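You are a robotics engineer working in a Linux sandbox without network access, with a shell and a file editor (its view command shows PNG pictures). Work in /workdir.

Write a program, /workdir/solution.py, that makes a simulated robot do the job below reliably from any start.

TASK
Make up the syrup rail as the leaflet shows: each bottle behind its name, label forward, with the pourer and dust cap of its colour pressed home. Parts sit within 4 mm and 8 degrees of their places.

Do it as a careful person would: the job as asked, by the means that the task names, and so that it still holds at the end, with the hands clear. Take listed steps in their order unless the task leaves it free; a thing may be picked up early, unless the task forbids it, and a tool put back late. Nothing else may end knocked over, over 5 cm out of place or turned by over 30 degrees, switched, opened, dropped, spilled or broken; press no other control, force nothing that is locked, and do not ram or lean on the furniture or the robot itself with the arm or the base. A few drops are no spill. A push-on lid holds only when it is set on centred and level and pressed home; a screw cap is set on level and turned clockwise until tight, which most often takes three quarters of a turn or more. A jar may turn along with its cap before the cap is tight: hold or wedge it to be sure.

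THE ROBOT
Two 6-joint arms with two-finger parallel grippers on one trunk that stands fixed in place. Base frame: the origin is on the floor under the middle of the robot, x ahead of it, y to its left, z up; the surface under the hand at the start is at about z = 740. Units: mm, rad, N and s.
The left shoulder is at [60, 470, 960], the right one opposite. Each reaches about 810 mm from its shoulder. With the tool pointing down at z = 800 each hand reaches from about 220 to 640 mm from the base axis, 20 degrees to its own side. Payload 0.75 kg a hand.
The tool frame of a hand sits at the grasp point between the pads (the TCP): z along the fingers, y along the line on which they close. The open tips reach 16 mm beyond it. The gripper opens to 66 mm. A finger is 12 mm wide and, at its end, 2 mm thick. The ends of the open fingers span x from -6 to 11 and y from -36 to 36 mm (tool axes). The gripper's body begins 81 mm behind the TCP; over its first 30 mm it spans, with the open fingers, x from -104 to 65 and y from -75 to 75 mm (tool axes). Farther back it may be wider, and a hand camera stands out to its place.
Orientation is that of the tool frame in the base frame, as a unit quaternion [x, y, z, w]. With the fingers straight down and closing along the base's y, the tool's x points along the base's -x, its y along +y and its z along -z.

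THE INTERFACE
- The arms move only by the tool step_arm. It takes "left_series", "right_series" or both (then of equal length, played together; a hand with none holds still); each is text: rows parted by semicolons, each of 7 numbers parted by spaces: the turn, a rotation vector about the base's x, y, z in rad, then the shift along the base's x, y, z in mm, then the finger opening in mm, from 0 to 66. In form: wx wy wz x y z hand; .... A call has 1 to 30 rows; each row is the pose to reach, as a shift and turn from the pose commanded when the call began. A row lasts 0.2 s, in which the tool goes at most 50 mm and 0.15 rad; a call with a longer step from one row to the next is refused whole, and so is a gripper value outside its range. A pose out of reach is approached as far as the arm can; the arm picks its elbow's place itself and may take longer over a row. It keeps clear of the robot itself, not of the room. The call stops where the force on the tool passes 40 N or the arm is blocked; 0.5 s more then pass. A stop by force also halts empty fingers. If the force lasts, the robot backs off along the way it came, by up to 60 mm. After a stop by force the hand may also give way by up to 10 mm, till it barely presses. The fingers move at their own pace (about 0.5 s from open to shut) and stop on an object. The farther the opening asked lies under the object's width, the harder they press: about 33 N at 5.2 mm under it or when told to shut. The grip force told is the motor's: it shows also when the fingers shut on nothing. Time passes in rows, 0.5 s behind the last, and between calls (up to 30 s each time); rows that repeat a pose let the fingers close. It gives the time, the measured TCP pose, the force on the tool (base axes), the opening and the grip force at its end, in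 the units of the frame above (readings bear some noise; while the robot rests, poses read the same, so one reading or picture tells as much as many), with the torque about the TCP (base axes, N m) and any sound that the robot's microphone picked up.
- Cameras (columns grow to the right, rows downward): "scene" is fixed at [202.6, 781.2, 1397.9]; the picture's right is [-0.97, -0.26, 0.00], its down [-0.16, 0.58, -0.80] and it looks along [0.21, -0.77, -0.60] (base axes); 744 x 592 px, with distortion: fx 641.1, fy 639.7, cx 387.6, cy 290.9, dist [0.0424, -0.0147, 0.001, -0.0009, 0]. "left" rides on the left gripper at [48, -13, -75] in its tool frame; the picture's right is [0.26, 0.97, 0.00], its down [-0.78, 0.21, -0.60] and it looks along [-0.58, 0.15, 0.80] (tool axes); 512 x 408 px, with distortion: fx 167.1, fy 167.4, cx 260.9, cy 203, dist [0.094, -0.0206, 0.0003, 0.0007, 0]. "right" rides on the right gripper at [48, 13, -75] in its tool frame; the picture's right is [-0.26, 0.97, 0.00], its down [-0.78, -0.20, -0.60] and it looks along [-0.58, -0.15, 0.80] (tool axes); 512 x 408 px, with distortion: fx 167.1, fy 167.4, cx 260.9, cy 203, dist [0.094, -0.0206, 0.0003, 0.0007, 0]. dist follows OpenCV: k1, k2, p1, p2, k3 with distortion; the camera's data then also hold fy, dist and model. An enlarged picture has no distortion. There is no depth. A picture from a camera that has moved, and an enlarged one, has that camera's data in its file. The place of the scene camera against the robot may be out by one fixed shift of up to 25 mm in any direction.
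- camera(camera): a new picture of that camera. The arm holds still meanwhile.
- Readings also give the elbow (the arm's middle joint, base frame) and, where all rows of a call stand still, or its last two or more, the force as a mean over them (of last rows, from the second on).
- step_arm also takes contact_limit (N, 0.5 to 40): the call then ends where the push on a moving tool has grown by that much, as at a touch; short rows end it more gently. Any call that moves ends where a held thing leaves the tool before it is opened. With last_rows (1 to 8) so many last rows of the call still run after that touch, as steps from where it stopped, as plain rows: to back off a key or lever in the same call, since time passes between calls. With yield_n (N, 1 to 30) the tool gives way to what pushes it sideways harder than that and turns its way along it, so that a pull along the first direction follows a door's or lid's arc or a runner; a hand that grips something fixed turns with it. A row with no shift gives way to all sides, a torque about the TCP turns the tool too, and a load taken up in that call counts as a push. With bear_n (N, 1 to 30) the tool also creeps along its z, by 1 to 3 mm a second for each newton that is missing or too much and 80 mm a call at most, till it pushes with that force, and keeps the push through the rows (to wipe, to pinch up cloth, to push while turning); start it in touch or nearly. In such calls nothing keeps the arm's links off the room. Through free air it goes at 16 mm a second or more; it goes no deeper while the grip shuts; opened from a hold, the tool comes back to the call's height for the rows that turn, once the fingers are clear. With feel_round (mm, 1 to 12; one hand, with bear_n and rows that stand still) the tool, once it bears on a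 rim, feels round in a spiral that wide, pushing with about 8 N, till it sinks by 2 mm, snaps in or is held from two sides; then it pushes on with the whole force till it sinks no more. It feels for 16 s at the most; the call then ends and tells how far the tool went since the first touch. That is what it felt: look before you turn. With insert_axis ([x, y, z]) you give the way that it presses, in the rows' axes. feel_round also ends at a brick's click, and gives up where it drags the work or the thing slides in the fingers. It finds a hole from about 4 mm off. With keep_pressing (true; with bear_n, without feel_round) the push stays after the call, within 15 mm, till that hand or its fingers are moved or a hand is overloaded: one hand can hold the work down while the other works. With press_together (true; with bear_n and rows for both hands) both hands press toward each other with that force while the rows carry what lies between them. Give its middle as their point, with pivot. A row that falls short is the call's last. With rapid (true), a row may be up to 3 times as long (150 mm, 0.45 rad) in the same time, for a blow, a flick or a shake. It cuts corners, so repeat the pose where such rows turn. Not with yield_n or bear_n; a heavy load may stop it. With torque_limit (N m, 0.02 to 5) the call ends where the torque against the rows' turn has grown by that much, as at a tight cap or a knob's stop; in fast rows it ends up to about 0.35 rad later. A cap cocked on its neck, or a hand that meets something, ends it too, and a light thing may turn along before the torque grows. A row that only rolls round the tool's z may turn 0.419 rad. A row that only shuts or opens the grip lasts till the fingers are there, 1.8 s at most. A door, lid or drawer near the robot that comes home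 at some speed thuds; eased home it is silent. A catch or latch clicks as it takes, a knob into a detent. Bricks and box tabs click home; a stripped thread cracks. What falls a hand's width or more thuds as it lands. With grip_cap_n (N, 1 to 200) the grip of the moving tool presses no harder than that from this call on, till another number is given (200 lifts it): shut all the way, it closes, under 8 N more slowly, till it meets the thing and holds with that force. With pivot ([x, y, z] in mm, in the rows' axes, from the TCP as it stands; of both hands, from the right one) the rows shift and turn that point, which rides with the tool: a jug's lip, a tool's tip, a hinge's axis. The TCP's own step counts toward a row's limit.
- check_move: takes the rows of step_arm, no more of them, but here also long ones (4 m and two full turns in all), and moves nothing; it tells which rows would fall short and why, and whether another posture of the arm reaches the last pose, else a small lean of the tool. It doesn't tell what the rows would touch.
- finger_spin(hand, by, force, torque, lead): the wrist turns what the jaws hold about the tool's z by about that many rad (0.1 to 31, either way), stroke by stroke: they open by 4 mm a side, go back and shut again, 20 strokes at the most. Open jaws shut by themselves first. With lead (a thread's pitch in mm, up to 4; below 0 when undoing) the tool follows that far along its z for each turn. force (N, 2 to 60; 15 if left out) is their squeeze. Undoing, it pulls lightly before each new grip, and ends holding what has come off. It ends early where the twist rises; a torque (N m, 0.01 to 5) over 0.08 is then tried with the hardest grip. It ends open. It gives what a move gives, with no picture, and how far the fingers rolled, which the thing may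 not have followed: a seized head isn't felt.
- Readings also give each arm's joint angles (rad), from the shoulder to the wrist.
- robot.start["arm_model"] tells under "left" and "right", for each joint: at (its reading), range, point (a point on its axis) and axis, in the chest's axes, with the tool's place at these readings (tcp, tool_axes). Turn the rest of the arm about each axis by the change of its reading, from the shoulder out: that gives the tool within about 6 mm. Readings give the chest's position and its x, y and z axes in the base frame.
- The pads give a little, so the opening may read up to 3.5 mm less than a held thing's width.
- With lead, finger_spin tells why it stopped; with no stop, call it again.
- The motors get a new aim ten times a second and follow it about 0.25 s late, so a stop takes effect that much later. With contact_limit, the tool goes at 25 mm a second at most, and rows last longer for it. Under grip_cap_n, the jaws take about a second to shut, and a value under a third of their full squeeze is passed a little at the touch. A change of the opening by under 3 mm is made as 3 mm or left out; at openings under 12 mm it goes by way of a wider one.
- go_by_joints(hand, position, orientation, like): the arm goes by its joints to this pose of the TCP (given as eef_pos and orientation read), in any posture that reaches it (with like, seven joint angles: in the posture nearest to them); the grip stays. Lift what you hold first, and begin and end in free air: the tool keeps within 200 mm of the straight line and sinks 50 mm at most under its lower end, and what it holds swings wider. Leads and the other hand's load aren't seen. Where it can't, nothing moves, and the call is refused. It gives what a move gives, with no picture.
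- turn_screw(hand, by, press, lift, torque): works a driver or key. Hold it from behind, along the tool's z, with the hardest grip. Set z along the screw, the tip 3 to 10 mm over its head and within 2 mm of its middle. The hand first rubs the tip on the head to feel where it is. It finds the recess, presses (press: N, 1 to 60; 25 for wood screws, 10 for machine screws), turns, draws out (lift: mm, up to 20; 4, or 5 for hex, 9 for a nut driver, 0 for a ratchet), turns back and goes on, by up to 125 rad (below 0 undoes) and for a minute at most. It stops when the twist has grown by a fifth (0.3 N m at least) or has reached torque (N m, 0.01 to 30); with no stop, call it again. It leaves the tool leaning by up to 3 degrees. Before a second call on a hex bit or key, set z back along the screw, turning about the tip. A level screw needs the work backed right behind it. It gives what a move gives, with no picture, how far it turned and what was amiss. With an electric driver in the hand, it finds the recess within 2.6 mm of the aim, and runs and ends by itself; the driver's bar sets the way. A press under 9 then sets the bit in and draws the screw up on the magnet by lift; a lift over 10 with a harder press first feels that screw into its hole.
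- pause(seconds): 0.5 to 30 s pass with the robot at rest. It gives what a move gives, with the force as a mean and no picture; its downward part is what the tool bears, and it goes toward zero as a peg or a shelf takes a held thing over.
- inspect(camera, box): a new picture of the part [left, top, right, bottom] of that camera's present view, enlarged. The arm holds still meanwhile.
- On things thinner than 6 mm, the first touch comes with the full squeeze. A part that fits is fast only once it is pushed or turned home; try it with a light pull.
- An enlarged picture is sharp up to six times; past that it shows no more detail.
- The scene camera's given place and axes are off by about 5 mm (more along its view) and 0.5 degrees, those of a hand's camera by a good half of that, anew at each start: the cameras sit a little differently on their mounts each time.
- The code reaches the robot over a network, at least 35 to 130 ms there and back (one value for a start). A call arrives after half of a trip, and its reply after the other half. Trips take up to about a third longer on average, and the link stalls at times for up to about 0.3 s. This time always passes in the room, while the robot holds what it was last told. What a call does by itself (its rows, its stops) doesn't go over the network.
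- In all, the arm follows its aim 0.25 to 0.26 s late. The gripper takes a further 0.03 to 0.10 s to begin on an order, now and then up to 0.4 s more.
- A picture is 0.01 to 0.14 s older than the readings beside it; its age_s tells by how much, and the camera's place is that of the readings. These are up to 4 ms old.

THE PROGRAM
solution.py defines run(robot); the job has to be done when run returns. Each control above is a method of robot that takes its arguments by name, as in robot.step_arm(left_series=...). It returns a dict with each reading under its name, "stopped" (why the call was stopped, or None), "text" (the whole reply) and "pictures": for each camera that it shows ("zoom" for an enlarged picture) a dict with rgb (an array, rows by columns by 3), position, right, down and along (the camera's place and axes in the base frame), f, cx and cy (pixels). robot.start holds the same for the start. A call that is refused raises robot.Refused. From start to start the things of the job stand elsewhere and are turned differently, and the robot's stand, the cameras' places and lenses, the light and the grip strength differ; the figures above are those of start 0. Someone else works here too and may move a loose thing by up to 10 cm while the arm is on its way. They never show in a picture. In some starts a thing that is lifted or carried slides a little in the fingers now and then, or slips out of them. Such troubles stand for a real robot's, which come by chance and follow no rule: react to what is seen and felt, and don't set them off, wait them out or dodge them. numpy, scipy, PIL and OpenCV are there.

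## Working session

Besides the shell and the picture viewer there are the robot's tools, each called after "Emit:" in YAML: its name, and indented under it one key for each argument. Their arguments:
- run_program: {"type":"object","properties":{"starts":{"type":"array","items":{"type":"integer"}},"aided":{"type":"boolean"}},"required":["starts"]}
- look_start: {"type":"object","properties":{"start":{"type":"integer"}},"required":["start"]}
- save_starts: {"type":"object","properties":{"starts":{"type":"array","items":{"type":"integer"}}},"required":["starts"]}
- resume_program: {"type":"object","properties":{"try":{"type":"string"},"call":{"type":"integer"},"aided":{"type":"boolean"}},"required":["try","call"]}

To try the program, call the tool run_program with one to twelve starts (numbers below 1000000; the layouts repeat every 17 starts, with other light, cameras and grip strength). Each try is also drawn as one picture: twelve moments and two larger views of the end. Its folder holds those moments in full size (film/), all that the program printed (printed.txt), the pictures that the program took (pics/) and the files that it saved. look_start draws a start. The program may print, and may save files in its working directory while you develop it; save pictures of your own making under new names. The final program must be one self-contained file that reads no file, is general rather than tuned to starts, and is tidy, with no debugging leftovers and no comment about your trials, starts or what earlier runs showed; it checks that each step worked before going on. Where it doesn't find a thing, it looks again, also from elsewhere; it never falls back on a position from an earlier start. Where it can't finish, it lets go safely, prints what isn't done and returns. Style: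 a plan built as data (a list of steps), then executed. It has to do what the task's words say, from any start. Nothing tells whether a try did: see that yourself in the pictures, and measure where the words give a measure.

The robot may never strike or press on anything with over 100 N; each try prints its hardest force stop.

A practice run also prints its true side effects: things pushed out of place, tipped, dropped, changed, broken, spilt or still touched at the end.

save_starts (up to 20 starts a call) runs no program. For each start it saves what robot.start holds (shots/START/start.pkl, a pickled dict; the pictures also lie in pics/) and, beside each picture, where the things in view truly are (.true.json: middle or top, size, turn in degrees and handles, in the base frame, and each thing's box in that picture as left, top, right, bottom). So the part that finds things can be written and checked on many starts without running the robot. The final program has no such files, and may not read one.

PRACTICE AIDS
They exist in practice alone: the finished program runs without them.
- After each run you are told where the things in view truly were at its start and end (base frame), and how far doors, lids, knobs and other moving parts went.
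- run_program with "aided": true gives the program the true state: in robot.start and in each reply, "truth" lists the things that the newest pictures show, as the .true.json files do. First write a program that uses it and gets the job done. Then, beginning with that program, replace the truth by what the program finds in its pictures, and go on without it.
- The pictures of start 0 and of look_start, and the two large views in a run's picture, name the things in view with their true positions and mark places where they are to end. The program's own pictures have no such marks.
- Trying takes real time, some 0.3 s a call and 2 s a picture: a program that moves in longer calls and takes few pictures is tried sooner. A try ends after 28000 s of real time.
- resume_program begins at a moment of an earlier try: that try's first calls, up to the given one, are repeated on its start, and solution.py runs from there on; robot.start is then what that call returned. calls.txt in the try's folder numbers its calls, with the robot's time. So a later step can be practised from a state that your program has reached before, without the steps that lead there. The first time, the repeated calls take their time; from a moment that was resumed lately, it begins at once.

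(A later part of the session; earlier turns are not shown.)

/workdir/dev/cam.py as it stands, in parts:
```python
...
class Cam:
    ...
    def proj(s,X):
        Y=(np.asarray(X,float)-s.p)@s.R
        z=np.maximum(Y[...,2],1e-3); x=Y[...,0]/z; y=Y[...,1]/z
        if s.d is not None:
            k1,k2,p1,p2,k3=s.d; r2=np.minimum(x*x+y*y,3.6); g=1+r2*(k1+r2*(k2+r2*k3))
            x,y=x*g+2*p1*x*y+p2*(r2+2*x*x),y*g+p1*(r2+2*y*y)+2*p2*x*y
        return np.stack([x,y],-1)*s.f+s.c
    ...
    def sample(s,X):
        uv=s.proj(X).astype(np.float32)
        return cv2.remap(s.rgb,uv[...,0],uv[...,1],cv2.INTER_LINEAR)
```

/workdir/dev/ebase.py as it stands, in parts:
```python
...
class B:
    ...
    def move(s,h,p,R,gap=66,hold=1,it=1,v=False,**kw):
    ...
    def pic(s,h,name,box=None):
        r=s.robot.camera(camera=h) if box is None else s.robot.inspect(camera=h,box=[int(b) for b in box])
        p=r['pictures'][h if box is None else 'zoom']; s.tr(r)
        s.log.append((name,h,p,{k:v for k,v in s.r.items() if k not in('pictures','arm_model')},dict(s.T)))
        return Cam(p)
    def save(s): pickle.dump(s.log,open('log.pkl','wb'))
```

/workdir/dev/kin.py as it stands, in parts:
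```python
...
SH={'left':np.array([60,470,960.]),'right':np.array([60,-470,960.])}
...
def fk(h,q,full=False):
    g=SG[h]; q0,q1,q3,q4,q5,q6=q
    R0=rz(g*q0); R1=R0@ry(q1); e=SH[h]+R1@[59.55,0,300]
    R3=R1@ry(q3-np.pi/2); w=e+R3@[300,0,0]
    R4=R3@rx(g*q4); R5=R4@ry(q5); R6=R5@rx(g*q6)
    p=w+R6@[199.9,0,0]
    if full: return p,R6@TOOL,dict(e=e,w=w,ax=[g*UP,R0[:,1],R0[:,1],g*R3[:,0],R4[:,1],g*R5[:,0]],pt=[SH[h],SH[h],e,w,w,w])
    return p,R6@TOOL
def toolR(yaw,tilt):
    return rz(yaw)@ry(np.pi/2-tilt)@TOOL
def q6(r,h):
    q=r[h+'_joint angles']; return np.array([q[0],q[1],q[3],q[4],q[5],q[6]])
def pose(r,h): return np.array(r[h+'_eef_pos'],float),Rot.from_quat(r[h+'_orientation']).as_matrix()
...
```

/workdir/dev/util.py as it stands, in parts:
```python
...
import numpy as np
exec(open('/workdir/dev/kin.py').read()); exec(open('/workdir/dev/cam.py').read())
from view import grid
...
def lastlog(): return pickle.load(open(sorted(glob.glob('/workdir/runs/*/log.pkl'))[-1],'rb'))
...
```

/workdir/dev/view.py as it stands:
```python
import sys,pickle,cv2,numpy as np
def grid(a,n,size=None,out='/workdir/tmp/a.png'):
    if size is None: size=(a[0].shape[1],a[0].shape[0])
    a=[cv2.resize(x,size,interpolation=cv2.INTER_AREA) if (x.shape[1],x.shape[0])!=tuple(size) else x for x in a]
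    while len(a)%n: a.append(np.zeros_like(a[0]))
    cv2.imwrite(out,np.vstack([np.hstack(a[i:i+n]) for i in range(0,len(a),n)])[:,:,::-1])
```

View /workdir/tmp/a.png

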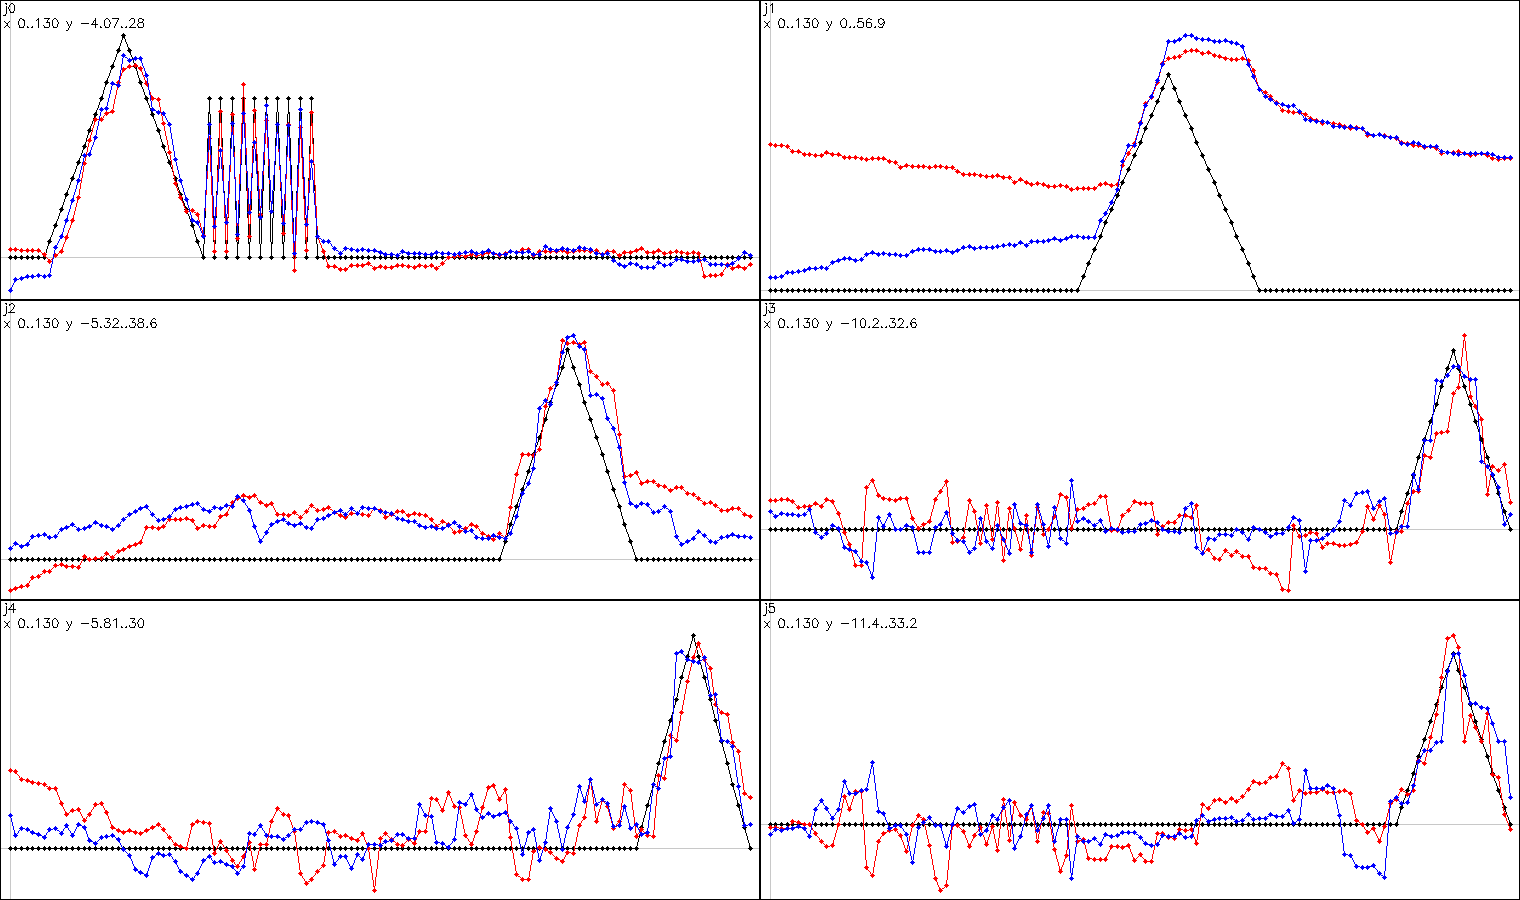

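```bash
cd /workdir; cat > dev/e6.py <<'E'
def run(robot):
    b=B(robot); h='left'
    b.move('right',[250,-520,1000],toolR(0,0.1))
    S=b.pic('scene','scene')
    p=np.array([560,-20,1000.])
    v=p-S.p; v/=np.linalg.norm(v); z=p-SH[h]; z-=v*(z@v); z/=np.linalg.norm(z)
    for name,x,gap in [('x',v,66),('x30',v,30),('y',np.cross(v,z),66),('-x',-v,66)]:
        R=np.c_[x,np.cross(z,x),z]
        r=b.r=robot.go_by_joints(hand=h,position=list(p),orientation=list(Rot.from_matrix(R).as_quat()))
        b.move(h,p,R,gap=gap,hold=3,it=2,v=True)
        X=p-90*z; u=S.proj(X); k=135*S.f[0]/np.linalg.norm(X-S.p); b.pic('scene',name,[u[0]-k,u[1]-k,u[0]+k,u[1]+k])
    for h,p in (('left',[450,420,1000]),('right',[400,-520,900])):
        R=toolR(0,.5); p=np.array(p,float)
        b.r=robot.go_by_joints(hand=h,position=list(p),orientation=list(Rot.from_matrix(R).as_quat())) if h=='left' else b.move(h,p,R)
        for g in (66,50,27,15,0):
            b.move(h,p,R,gap=g,hold=4); b.pic(h,f'g{g}'); b.pic(h,f'z{g}',[180,120,340,240])
    b.save()
E
cat dev/kin.py dev/cam.py dev/ebase.py dev/e6.py > solution.py
```

```text
(no output)
```

Emit:
run_program:
  starts: [11]

```text
start 11: the program crashed; ended at 2 s after 3 calls; force stops 0; side effects: none; picture: runs/008_start11/film.png
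truly, at the start (base frame, mm): bottle rail middle [479.0, -95.0, 756.0], turned -95.0 degrees; mint bottle middle [475.0, -383.0, 810.0], turned 49.0 degrees; honey bottle middle [602.0, 166.0, 810.0], turned -97.0 degrees; berry bottle middle [596.0, -293.0, 810.0], turned -107.0 degrees; violet bottle middle [499.0, 282.0, 810.0], turned -86.0 degrees; orgeat bottle middle [484.0, 183.0, 810.0], turned -105.0 degrees; green pourer middle [373.0, -287.0, 779.0], turned -90.0 degrees; green dust cap middle [334.0, 116.0, 748.0], turned 82.0 degrees; yellow pourer middle [373.0, -137.0, 779.0], turned -90.0 degrees; yellow dust cap middle [374.0, 110.0, 756.0], turned -108.0 degrees; red pourer middle [373.0, -337.0, 779.0], turned -90.0 degrees; red dust cap middle [385.0, -37.0, 748.0], turned 61.0 degrees; purple pourer middle [373.0, -187.0, 779.0], turned -90.0 degrees; purple dust cap middle [380.0, 178.0, 756.0], turned -93.0 degrees; blue pourer middle [373.0, -237.0, 779.0], turned -90.0 degrees; blue dust cap middle [336.0, -57.0, 756.0], turned -79.0 degrees
truly, at the end (base frame, mm): bottle rail middle [479.0, -95.0, 756.0], turned -95.0 degrees; mint bottle middle [475.0, -383.0, 810.0], turned 49.0 degrees; honey bottle middle [602.0, 166.0, 810.0], turned -97.0 degrees; berry bottle middle [596.0, -293.0, 810.0], turned -107.0 degrees; violet bottle middle [499.0, 282.0, 810.0], turned -86.0 degrees; orgeat bottle middle [484.0, 183.0, 810.0], turned -105.0 degrees; green pourer middle [373.0, -287.0, 779.0], turned -90.0 degrees; green dust cap middle [334.0, 116.0, 748.0], turned 82.0 degrees; yellow pourer middle [373.0, -137.0, 779.0], turned -90.0 degrees; yellow dust cap middle [374.0, 110.0, 756.0], turned -108.0 degrees; red pourer middle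 [373.0, -337.0, 779.0], turned -90.0 degrees; red dust cap middle [385.0, -37.0, 748.0], turned 61.0 degrees; purple pourer middle [373.0, -187.0, 779.0], turned -90.0 degrees; purple dust cap middle [380.0, 178.0, 756.0], turned -93.0 degrees; blue pourer middle [373.0, -237.0, 779.0], turned -90.0 degrees; blue dust cap middle [336.0, -57.0, 756.0], turned -79.0 degrees
Traceback (most recent call last):
  File "solution.py", line 102, in run
    r=b.r=robot.go_by_joints(hand=h,position=list(p),orientation=list(Rot.from_matrix(R).as_quat()))
          ~~~~~~~~~~~~~~~~~~^^^^^^^^^^^^^^^^^^^^^^^^^^^^^^^^^^^^^^^^^^^^^^^^^^^^^^^^^^^^^^^^^^^^^^^^
Refused: it found no way there; nothing moved
```

```bash
cd /workdir; cat > tmp/t.py <<'E'
exec(open('dev/util.py').read())
L=lastlog(); ims=[]
for n,c,pic,r,T in L:
    if n not in('x','x30','y','-x'): continue
    C=Cam(pic); p,R=pose(r,'left'); k=2.8
    u,v=np.meshgrid(np.arange(-230,40,1/k),np.arange(-125,125,1/k) if n=='y' else np.arange(-90,90,1/k))
    im=C.sample(p+u[...,None]*R[:,2]+v[...,None]*R[:,0 if n=='y' else 1]); im=(255*(im/255)**.55).astype(np.uint8).copy()
    for a in range(-220,40,20):
        x=int((a+230)*k); cv2.line(im,(x,0),(x,im.shape[0]),(255,0,0) if a==0 else (0,200,255)); cv2.putText(im,str(a),(x+2,12),0,.4,(255,0,0))
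    for a in range(-120,130,20):
        y=int((a-v[0,0])*k); cv2.line(im,(0,y),(im.shape[1],y),(255,0,0) if a==0 else (0,200,255)); cv2.putText(im,str(a),(2,y-2),0,.4,(255,0,0))
    ims.append(im); print(n,np.round(R.T@(C.p-p)))
A=np.vstack([ims[0],ims[1]]); Bm=np.vstack([ims[2],ims[3]]); A=np.vstack([A,np.zeros((Bm.shape[0]-A.shape[0],A.shape[1],3),np.uint8)])
cv2.imwrite('tmp/a.png',np.hstack([A,Bm])[:,:,::-1])
E
python3 tmp/t.py
```

```text
Traceback (most recent call last):
  File "/workdir/tmp/t.py", line 3, in <module>
    for n,c,pic,r,T in L:
        ^^^^^^^^^^^
ValueError: not enough values to unpack (expected 5, got 3)
```

View /workdir/tmp/a.png

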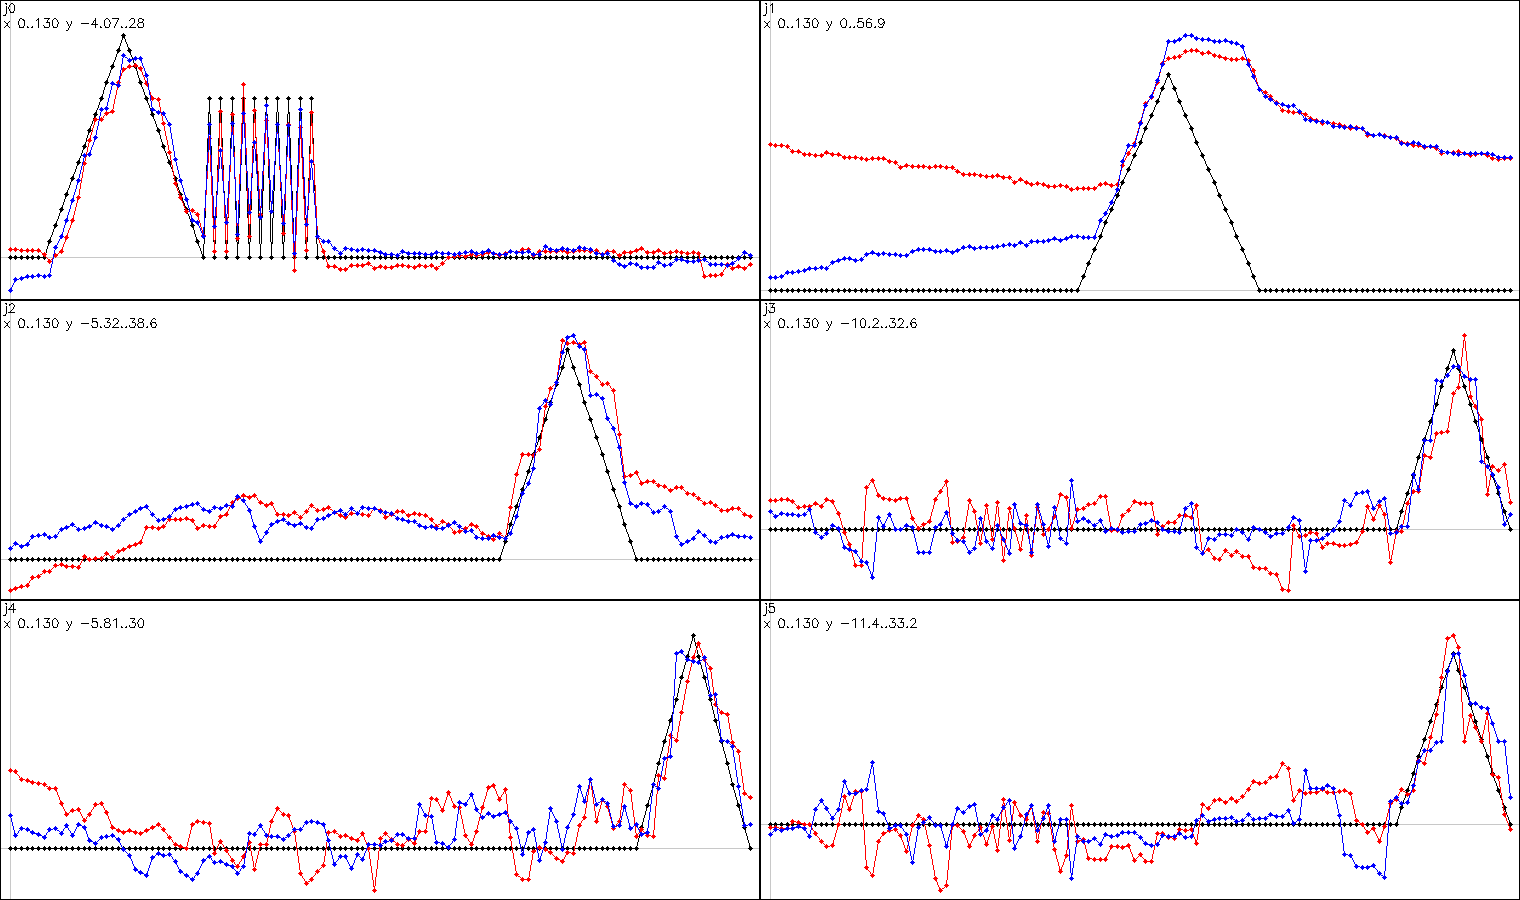

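```bash
cd /workdir; cat > tmp/t.py <<'E'
exec(open('dev/util.py').read())
np.set_printoptions(precision=2)
def lev(h,q):
    p,R,F=fk(h,q,True); rad=lambda x:np.hypot(*(x-SH[h])[:2])
    def tq(x,i): return np.cross(x-F['pt'][i],[0,0,-1])@F['ax'][i]/1000
    return F,p,R,tq
A={j:[] for j in range(6)}
for s in (1,2,3):
  L=pickle.load(open(f'runs/006_start{s}/log.pkl','rb'))
  for h in SH:
    qp=None; B={j:[] for j in range(6)}
    for rows,qc,r in L:
        qm=q6(r,h)
        if qp is not None and rows is not None:
            F,p,R,tq=lev(h,qm)
            for j in range(6):
                if abs(qm[j]-qp[j])>.006:
                    g={0:[0,0],1:[tq(F['e'],1),tq(F['w'],1)],2:[0,tq(F['w'],2)]}.get(j,[0,0])
                    B[j].append([np.sign(qm[j]-qp[j]),*g,tq(p,j)-(tq(F['w'],j) if j<3 else 0),np.sign(qm[j]-qp[j])*(len(rows[h])==1),qc[h][j]-qm[j]])
        qp=qm
    o=[]
    for j in range(6):
        b=np.array(B[j]); A[j]+=B[j]; x=np.linalg.lstsq(np.c_[b[:,0],np.ones(len(b))],b[:,-1],rcond=None)[0]; o.append(x*1000)
    print(s,h,np.array(o).T)
for j in range(6):
    b=np.array(A[j]); x=np.linalg.lstsq(b[:,:-1],b[:,-1],rcond=1e-6)[0]; print(j,x*1000,'res',1000*(b[:,:-1]@x-b[:,-1]).std())
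    if j in (1,2):
        X=np.c_[b[:,:-1],b[:,0]*b[:,2]]; x=np.linalg.lstsq(X,b[:,-1],rcond=1e-6)[0]; print('   loaddep',x*1000,'res',1000*(X@x-b[:,-1]).std())
E
python3 tmp/t.py
```

```text
1 left [[  2.74  15.28   8.44   3.45   4.42   0.69]
 [  1.04 -17.86  -7.6    0.06  -0.28   1.06]]
1 right [[  1.62  14.68   8.91   2.41   4.62   2.28]
 [  1.2  -12.97  -8.35   1.21  -2.04   2.34]]
2 left [[  2.15  15.87   7.43   1.79   4.37   1.31]
 [  3.24 -14.98  -8.97  -2.79   0.47   5.4 ]]
2 right [[  2.76  15.71   7.1    2.44   4.58   3.33]
 [ -0.67 -18.02  -5.85   0.15  -0.28   1.2 ]]
3 left [[  2.05  14.39   7.65   2.47   4.44   2.69]
 [  0.79 -17.31  -5.01   0.84  -2.88   1.63]]
3 right [[  2.28  16.85   6.85   2.2    5.09   2.39]
 [  0.46 -20.29  -6.16   0.4   -1.51  -0.4 ]]
0 [2.1  0.   0.   0.   0.53] res 3.4709373979691
1 [ 15.83  -1.84 -47.79  -7.38   0.63] res 4.012370128701087
   loaddep [  8.28   0.15 -48.72  -8.71   0.85  22.08] res 3.6535256101582014
2 [  7.3   -0.   -22.94  -9.98   1.15] res 5.214217662159842
   loaddep [  9.05  -0.   -22.96 -10.01   1.14  -6.25] res 5.213715194466809
3 [  1.84  -0.     0.   -57.5    1.28] res 5.063897291014897
4 [  4.12   0.     0.   -19.26   1.3 ] res 4.401001448072177
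5 [ 2.07  0.    0.   -0.   -0.06] res 7.029975867311996
```

```bash
cd /workdir; mkdir -p src; cat > src/a_kin.py <<'E'
import itertools

import cv2
import numpy as np
from scipy.spatial.transform import Rotation

# ---------------------------------------------------------------- geometry

UP = np.array([0.0, 0.0, 1.0])
HANDS = ("left", "right")
SIDE = {"left": -1.0, "right": 1.0}
SHOULDER = {"left": np.array([60.0, 470.0, 960.0]), "right": np.array([60.0, -470.0, 960.0])}
UPPER_ARM, UPPER_BEND, FOREARM, HAND = 305.85, 0.19595, 300.0, 199.9
JOINT_LOW = np.array([-3.05, -1.81, 0.035, -3.05, -1.83, -3.05])
JOINT_HIGH = np.array([3.05, 1.22, 3.10, 3.05, 2.19, 3.05])
FLANGE = np.array([[0.0, 0.0, 1.0], [0.0, 1.0, 0.0], [-1.0, 0.0, 0.0]])


def norm(v):
    return np.linalg.norm(v, axis=-1)


def unit(v):
    v = np.asarray(v, float)
    return v / np.maximum(norm(v), 1e-12)[..., None]


def wrap(angle):
    return (angle + np.pi) % (2 * np.pi) - np.pi


def heading(v):
    return np.arctan2(v[..., 1], v[..., 0])


def level(angle):
    """The level unit vector with this heading."""
    return np.stack([np.cos(angle), np.sin(angle), np.zeros_like(angle)], -1)


def turn(axis, angle):
    """Rotation matrices about the x, y or z axis (0, 1, 2)."""
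    angle = np.asarray(angle, float)
    i, j = (axis + 1) % 3, (axis + 2) % 3
    m = np.zeros(angle.shape + (3, 3))
    m[..., axis, axis] = 1
    m[..., i, i] = m[..., j, j] = np.cos(angle)
    m[..., j, i] = np.sin(angle)
    m[..., i, j] = -m[..., j, i]
    return m


def rot(vector):
    return Rotation.from_rotvec(vector).as_matrix()


def rotvec(matrix):
    return Rotation.from_matrix(matrix).as_rotvec()


def swing(a, b):
    """The shortest rotation that takes direction a to direction b."""
    c = np.cross(a, b)
    return rot(unit(c) * np.arctan2(norm(c), np.dot(a, b)))


def frame(position, axes=np.eye(3)):
    position, axes = np.asarray(position, float), np.asarray(axes, float)
    m = np.zeros(np.broadcast_shapes(position.shape[:-1], axes.shape[:-2]) + (4, 4))
    m[..., :3, :3], m[..., :3, 3], m[..., 3, 3] = axes, position, 1
    return m


def inverse(m):
    axes = np.swapaxes(m[..., :3, :3], -1, -2)
    return frame(-(axes @ m[..., :3, 3:])[..., 0], axes)


def apply(m, points):
    return np.asarray(points, float) @ np.swapaxes(m[..., :3, :3], -1, -2) + (
        m[..., None, :3, 3] if m.ndim > 2 else m[:3, 3])


def shifted(m, by):
    return frame(m[..., :3, 3] + by, m[..., :3, :3])


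def between(a, b, shares):
    """Poses on the straight way from a to b."""
    shares = np.asarray(shares, float)[:, None]
    spin = rotvec(b[:3, :3] @ a[:3, :3].T)
    return frame(a[:3, 3] + shares * (b[:3, 3] - a[:3, 3]), rot(shares * spin) @ a[:3, :3])


def tool_axes(yaw, tilt):
    """Fingers leaning by tilt from straight down toward the heading yaw, closing level."""
    return turn(2, yaw) @ turn(1, np.pi / 2 - np.asarray(tilt)) @ FLANGE


def chain(hand, q):
    """Tool pose, and a point on and the direction of each joint axis."""
    q, s = np.asarray(q, float), SIDE[hand]
    waist = turn(2, s * q[..., 0])
    elbow = SHOULDER[hand] + (waist @ turn(1, q[..., 1] + UPPER_BEND))[..., 2] * UPPER_ARM
    forearm = waist @ turn(1, q[..., 1] + q[..., 2] - np.pi / 2)
    wrist = elbow + forearm[..., 0] * FOREARM
    rolled = forearm @ turn(0, s * q[..., 3])
    flange = rolled @ turn(1, q[..., 4]) @ turn(0, s * q[..., 5])
    base = np.broadcast_to(SHOULDER[hand], elbow.shape)
    points = np.stack([base, base, elbow, wrist, wrist, wrist], -2)
    axes = np.stack([s * waist[..., 2], waist[..., 1], waist[..., 1], s * forearm[..., 0],
                     rolled[..., 1], s * flange[..., 0]], -2)
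    return frame(wrist + flange[..., 0] * HAND, flange @ FLANGE), points, axes


def forward(hand, q):
    return chain(hand, q)[0]


def levers(hand, q, point, direction):
    """Torque at each joint, in N m for each newton along direction at point."""
    _, points, axes = chain(hand, q)
    arms = np.asarray(point)[..., None, :] - points
    return (np.cross(arms, np.asarray(direction)[..., None, :]) * axes).sum(-1) / 1000


def solve(hand, tool, like=np.zeros(6)):
    """Joint angles for tool poses, with the wrist nearest to like; NaN when out of reach."""
    s = SIDE[hand]
    d = tool[..., :3, 3] - HAND * tool[..., :3, 2] - SHOULDER[hand]
    span = norm(d)
    with np.errstate(invalid="ignore"):
        lift = np.arccos((UPPER_ARM ** 2 + span ** 2 - FOREARM ** 2) / (2 * UPPER_ARM * span))
        bend = np.arccos((span ** 2 - UPPER_ARM ** 2 - FOREARM ** 2) / (2 * UPPER_ARM * FOREARM))
    q1 = np.arctan2(norm(d[..., :2]), d[..., 2]) - lift - UPPER_BEND
    q2 = bend + UPPER_BEND
    forearm = turn(2, heading(d)) @ turn(1, q1 + q2 - np.pi / 2)
    m = np.swapaxes(forearm, -1, -2) @ tool[..., :3, :3] @ FLANGE.T
    a, b = (np.stack([s * heading(d), q1, q2,
                      s * np.arctan2(k * m[..., 1, 0], -k * m[..., 2, 0]),
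                      k * np.arccos(np.clip(m[..., 0, 0], -1, 1)),
                      s * np.arctan2(k * m[..., 0, 1], k * m[..., 0, 2])], -1) for k in (1, -1))
    first = np.abs(a - like)[..., 3:].sum(-1) <= np.abs(b - like)[..., 3:].sum(-1)
    return np.where(first[..., None], a, b)

E
cat > dev/arm0.py <<'E'
DOWN=-UP
class Arm0:
    def __init__(s,robot,hand):
        s.robot,s.hand=robot,hand; s.gap=66; s.read(robot.start); s.aim=s.q+s.sag(s.q)
    def read(s,r):
        h=s.hand; s.r=r
        s.T=frame(r[h+'_eef_pos'],Rotation.from_quat(r[h+'_orientation']).as_matrix())
        q=np.delete(r[h+'_joint angles'],2).astype(float)
        tool,pts,ax=chain(h,q); J=np.c_[np.cross(ax,tool[:3,3]-pts)/.12,ax/.0008].T
        e=np.r_[(s.T[:3,3]-tool[:3,3])/.12,rotvec(s.T[:3,:3]@tool[:3,:3].T)/.0008]
        s.q=q+np.linalg.solve(J.T@J+np.eye(6)/.0006**2,J.T@e)
    def sag(s,q):
        tool,pts,_=chain(s.hand,q); w=levers(s.hand,q,pts[...,3,:],DOWN); t=levers(s.hand,q,tool[...,:3,3],DOWN)-w
        return -(w*[0,.048,.023,0,0,0]+t*[0,.008,.010,.04,.019,0])
    def band(s,q):
        w=levers(s.hand,q,chain(s.hand,q)[1][...,3,:],DOWN)
        return np.array([.0022,.0083,.0073,.0022,.0044,.0022])+np.abs(w)*[0,.022,0,0,0,0]
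    def go(s,qt,gap=None,hold=1,**kw):
        if gap is not None: s.gap=gap
        P=forward(s.hand,s.q+np.linspace(0,1,21)[:,None]*(qt-s.q))
        L=norm(np.diff(P[:,:3,3],axis=0)).max()*20; A=norm(rotvec(P[1:,:3,:3]@np.swapaxes(P[:-1,:3,:3],1,2))).max()*20
        n=int(max(1,np.ceil(L/32),np.ceil(A/.11),np.ceil(np.abs(qt-s.q).max()/.2)))
        Q=s.q+np.r_[np.arange(1,n+1)/n,[1]*hold][:,None]*(qt-s.q)
        d=np.clip((qt-s.q)/.0015,-1,1); C=Q+s.sag(Q)+s.band(Q)*d; q0=s.q
        for i in range(0,len(C),30):
            c=C[i:i+30]; T0=forward(s.hand,s.aim); T=forward(s.hand,c)
            rows=np.c_[rotvec(T[:,:3,:3]@T0[:3,:3].T),T[:,:3,3]-T0[:3,3],[s.gap]*len(c)]
            r=s.robot.step_arm(**{s.hand+'_series':';'.join(' '.join(f'{v:.5f}' for v in x) for x in rows)},**kw); s.aim=c[-1]; s.read(r)
            if r['stopped']: print('stopped',r['stopped']); break
        moved=np.abs(s.q-q0)>.002
        seen=s.q+s.sag(s.q)+s.band(s.q)*np.sign(s.q-q0)
        s.aim=s.aim+np.where(moved,.4*(seen-s.aim),0)
        if np.abs(s.aim-s.q).max()>.15: print('resync',s.aim-s.q); s.aim=seen
        return r
    def to(s,T,gap=None,tol=1.,it=3,like=None,v=False,hold=1):
        for k in range(it):
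            s.go(solve(s.hand,T,s.q if (like is None or k) else like),gap,hold)
            e=s.T[:3,3]-T[:3,3]
            if v: print(k,np.round(e,1),np.round(np.degrees(rotvec(s.T[:3,:3]@T[:3,:3].T)),2))
            if norm(e)<tol: break
import pickle
class Log:
    def __init__(s,robot,arms): s.robot=robot; s.arms=arms; s.log=[]; s.T={}; s.tr(robot.start)
    def tr(s,r):
        for x in r.get('truth') or []: s.T[x['name']]=x
    def pic(s,h,name,box=None):
        r=s.robot.camera(camera=h) if box is None else s.robot.inspect(camera=h,box=[int(b) for b in box])
        p=r['pictures'][h if box is None else 'zoom']; s.tr(r)
        s.log.append((name,h,p,{k:(a.T.copy(),a.q.copy(),a.r[k+'_finger_gap']) for k,a in s.arms.items()},dict(s.T)))
        return Cam(p)
    def save(s): pickle.dump(s.log,open('log.pkl','wb'))
E
cat > dev/e6.py <<'E'
def run(robot):
    A={h:Arm0(robot,h) for h in HANDS}; b=Log(robot,A); h='left'
    A['right'].to(frame([250,-520,1000],tool_axes(0,0.1)),v=True)
    S=b.pic('scene','scene')
    p=np.array([510,40,1000.])
    v=unit(p-S.p); z=p-SHOULDER[h]; z=unit(z-v*(z@v))
    for name,x,gap in [('x',v,66),('x30',v,30),('y',np.cross(v,z),66),('-y',-np.cross(v,z),66)]:
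        R=np.c_[x,np.cross(z,x),z]
        A[h].to(frame(p,R),gap,v=True,like=np.array([0,0,0,0,-1,0]),hold=3)
        X=p-90*z; u=S.proj(X); k=135*S.f[0]/np.linalg.norm(X-S.p); b.pic('scene',name,[u[0]-k,u[1]-k,u[0]+k,u[1]+k])
    for h,p in (('left',[450,450,1000]),('right',[420,-560,950])):
        T=frame(p,tool_axes(0,.1)); A[h].to(T,v=True,like=np.array([0,0,0,0,1,0]))
        for g in (66,50,27,15,0):
            A[h].go(A[h].q,g,hold=4); b.pic(h,f'g{g}'); b.pic(h,f'z{g}',[180,120,340,240])
    b.save()
E
cat src/a_kin.py dev/cam.py dev/arm0.py dev/e6.py > solution.py
sed -i "s#exec(open('/workdir/dev/kin.py').read());#exec(open('/workdir/dev/kin.py').read()); exec(open('/workdir/src/a_kin.py').read());#" dev/util.py
python3 -c "
exec(open('dev/util.py').read())
q=np.array([[.5,.3,1.2,.4,.6,-.3],[.5,.3,1.2,.4,-.6,-.3]])
for h in HANDS: print(solve(h,forward(h,q),q), forward(h,q[0])[:3,3]-fk(h,q[0])[0])
"
```

```text
[[ 0.5  0.3  1.2  0.4  0.6 -0.3]
 [ 0.5  0.3  1.2  0.4 -0.6 -0.3]] [-0.  0. -0.]
[[ 0.5  0.3  1.2  0.4  0.6 -0.3]
 [ 0.5  0.3  1.2  0.4 -0.6 -0.3]] [-0. -0. -0.]
```

Emit:
run_program:
  starts: [11]

```text
start 11: the program ran to its end; ended at 57 s after 51 calls; force stops 0; side effects: none; picture: runs/009_start11/film.png
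truly, at the start (base frame, mm): bottle rail middle [479.0, -95.0, 756.0], turned -95.0 degrees; mint bottle middle [475.0, -383.0, 810.0], turned 49.0 degrees; honey bottle middle [602.0, 166.0, 810.0], turned -97.0 degrees; berry bottle middle [596.0, -293.0, 810.0], turned -107.0 degrees; violet bottle middle [499.0, 282.0, 810.0], turned -86.0 degrees; orgeat bottle middle [484.0, 183.0, 810.0], turned -105.0 degrees; green pourer middle [373.0, -287.0, 779.0], turned -90.0 degrees; green dust cap middle [334.0, 116.0, 748.0], turned 82.0 degrees; yellow pourer middle [373.0, -137.0, 779.0], turned -90.0 degrees; yellow dust cap middle [374.0, 110.0, 756.0], turned -108.0 degrees; red pourer middle [373.0, -337.0, 779.0], turned -90.0 degrees; red dust cap middle [385.0, -37.0, 748.0], turned 61.0 degrees; purple pourer middle [373.0, -187.0, 779.0], turned -90.0 degrees; purple dust cap middle [380.0, 178.0, 756.0], turned -93.0 degrees; blue pourer middle [373.0, -237.0, 779.0], turned -90.0 degrees; blue dust cap middle [336.0, -57.0, 756.0], turned -79.0 degrees
truly, at the end (base frame, mm): bottle rail middle [479.0, -95.0, 756.0], turned -95.0 degrees; mint bottle middle [475.0, -383.0, 810.0], turned 49.0 degrees; honey bottle middle [602.0, 166.0, 810.0], turned -97.0 degrees; berry bottle middle [596.0, -293.0, 810.0], turned -107.0 degrees; violet bottle middle [499.0, 282.0, 810.0], turned -86.0 degrees; orgeat bottle middle [484.0, 183.0, 810.0], turned -105.0 degrees; green pourer middle [373.0, -287.0, 779.0], turned -90.0 degrees; green dust cap middle [334.0, 116.0, 748.0], turned 82.0 degrees; yellow pourer middle [373.0, -137.0, 779.0], turned -90.0 degrees; yellow dust cap middle [374.0, 110.0, 756.0], turned -108.0 degrees; red pourer middle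 [373.0, -337.0, 779.0], turned -90.0 degrees; red dust cap middle [385.0, -37.0, 748.0], turned 61.0 degrees; purple pourer middle [373.0, -187.0, 779.0], turned -90.0 degrees; purple dust cap middle [380.0, 178.0, 756.0], turned -93.0 degrees; blue pourer middle [373.0, -237.0, 779.0], turned -90.0 degrees; blue dust cap middle [336.0, -57.0, 756.0], turned -79.0 degrees
0 [ 0.   0.2 -0.5] [-0.23  0.23  0.1 ]
0 [ 0.1  0.9 -4.1] [0.18 0.15 0.31]
1 [ 0.2  0.8 -2.8] [0.21 0.24 0.35]
2 [ 0.2  0.7 -1.4] [0.04 0.03 0.35]
0 [ 0.2  0.7 -0.3] [-0.   -0.04  0.37]
0 [ 0.5 -0.2 -1.4] [0.32 0.35 0.12]
1 [-0.7 -0.5  0.9] [-0.29 -0.12 -0.32]
2 [0.4 0.3 0.1] [-0.11  0.06  0.17]
0 [-0.6  0.3  0.7] [-0.1 -0.3  0. ]
0 [-1.4  0.1 -0.1] [-0.23 -0.   -0.01]
1 [-1.1  1.3  0.6] [ 0.11 -0.12  0.01]
2 [ 1.  -0.4  0.2] [ 0.11 -0.12  0.01]
0 [-1.2  1.3 -1. ] [-0.01  0.46  0.11]
1 [ 1.  -0.8  0.8] [-0.01 -0.34  0.11]
2 [-0.9  0.  -1.4] [-0.24  0.11  0.22]
```

```bash
cd /workdir; cat > tmp/t.py <<'E'
exec(open('dev/util.py').read())
L=lastlog(); ims=[]
for n,c,pic,r,T in L:
    if n not in('x','y'): continue
    C=Cam(pic); p,R=r['left'][0][:3,3],r['left'][0][:3,:3]; k=2.8
    u,v=np.meshgrid(np.arange(-230,40,1/k),np.arange(-125,100,1/k))
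    im=C.sample(p+u[...,None]*R[:,2]+v[...,None]*R[:,0 if n=='y' else 1]); im=(255*(im/255)**.55).astype(np.uint8).copy()
    for a in range(-220,40,20):
        x=int((a+230)*k); cv2.line(im,(x,0),(x,im.shape[0]),(255,0,0) if a==0 else (0,200,255)); cv2.putText(im,str(a),(x+2,12),0,.4,(255,0,0))
    for a in range(-120,130,20):
        y=int((a-v[0,0])*k); cv2.line(im,(0,y),(im.shape[1],y),(255,0,0) if a==0 else (0,200,255)); cv2.putText(im,str(a),(2,y-2),0,.4,(255,0,0))
    ims.append(im); print(n,np.round(R.T@(C.p-p)))
grid(ims,2)
E
python3 tmp/t.py
```

```text
x [-770.    1.   -1.]
y [   2. -768.   -0.]
```

View /workdir/tmp/a.png

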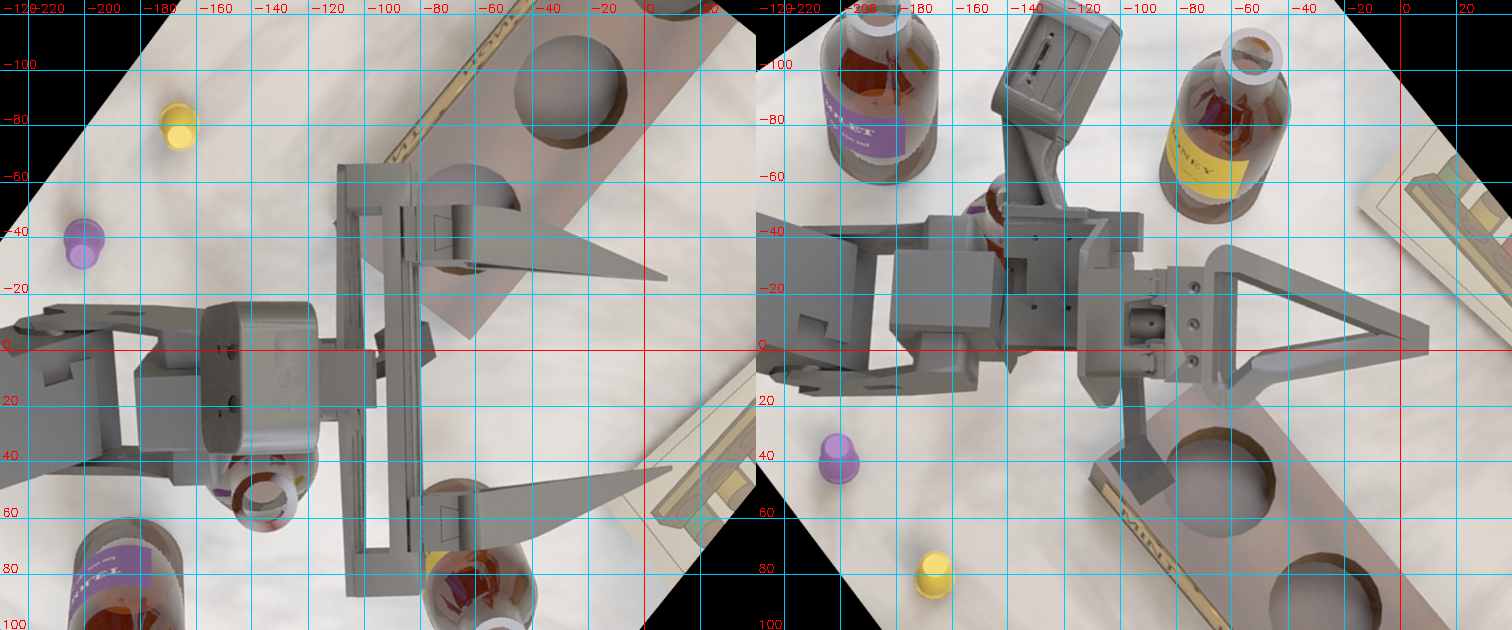

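```bash
cd /workdir; cat > dev/e7.py <<'E'
def run(robot):
    A={h:Arm0(robot,h) for h in HANDS}; b=Log(robot,A); rng=np.random.default_rng(int(robot.start['left_eef_pos'][0]))
    home={h:frame([300,-SIDE[h]*470,1040],tool_axes(0,0.1)) for h in HANDS}
    c=np.array(b.T['bottle rail']['centre'])
    for h in HANDS: A[h].to(home[h],it=1)
    b.pic('scene','scene')
    for h in HANDS:
        a=A[h]; k=0
        while k<14:
            p=np.array([c[0]+rng.uniform(-170,20),c[1]+rng.uniform(-200,200),rng.uniform(950,1000)])
            low=k%4==3
            if low: p=np.array([c[0]-rng.uniform(70,140),c[1]+rng.uniform(-70,70),870])
            tilt=rng.uniform(0,1.) if k%5 else rng.uniform(1.,1.4)
            if low: tilt=min(tilt,.8)
            yaw=heading(p-SHOULDER[h])+rng.uniform(-.6,.6)*(1 if tilt>.2 else 3)
            T=frame(p,tool_axes(yaw,tilt)); q=solve(h,T)
            if np.isnan(q).any() or q[2]<.55 or abs(q[4])<.15: continue
            cam=apply(T,[48,13*SIDE[h],-75]); d=T[:3,:3].T@unit(c-cam); 
            Rc=np.array([[.256*-SIDE[h],.967,0],[-.775,.205*-SIDE[h],-.598],[-.578,.153*-SIDE[h],.801]]); y=Rc@d
            if y[2]<.3 or not(-1.05<y[1]/y[2]<-.3) or abs(y[0]/y[2])>.7: continue
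            k+=1
            if a.T[2,3]<940: a.to(shifted(a.T,[0,0,90]),it=1)
            if low:
                q2=solve(h,shifted(T,[0,0,90]),q)
                if np.isnan(q2).any(): continue
                a.go(q2)
            a.go(q,20,hold=2); b.pic(h,f'p{k}')
            if k in(2,9):
                for s in (1,-1):
                    a.go(q+s*.03*np.array([1,1,-1,1,1,1])); a.go(q); b.pic(h,f'p{k}{s}')
        if a.T[2,3]<940: a.to(shifted(a.T,[0,0,90]),it=1)
        a.go(solve(h,home[h]))
    b.save()
E
cat src/a_kin.py dev/cam.py dev/arm0.py dev/e7.py > solution.py
```

```text
(no output)
```

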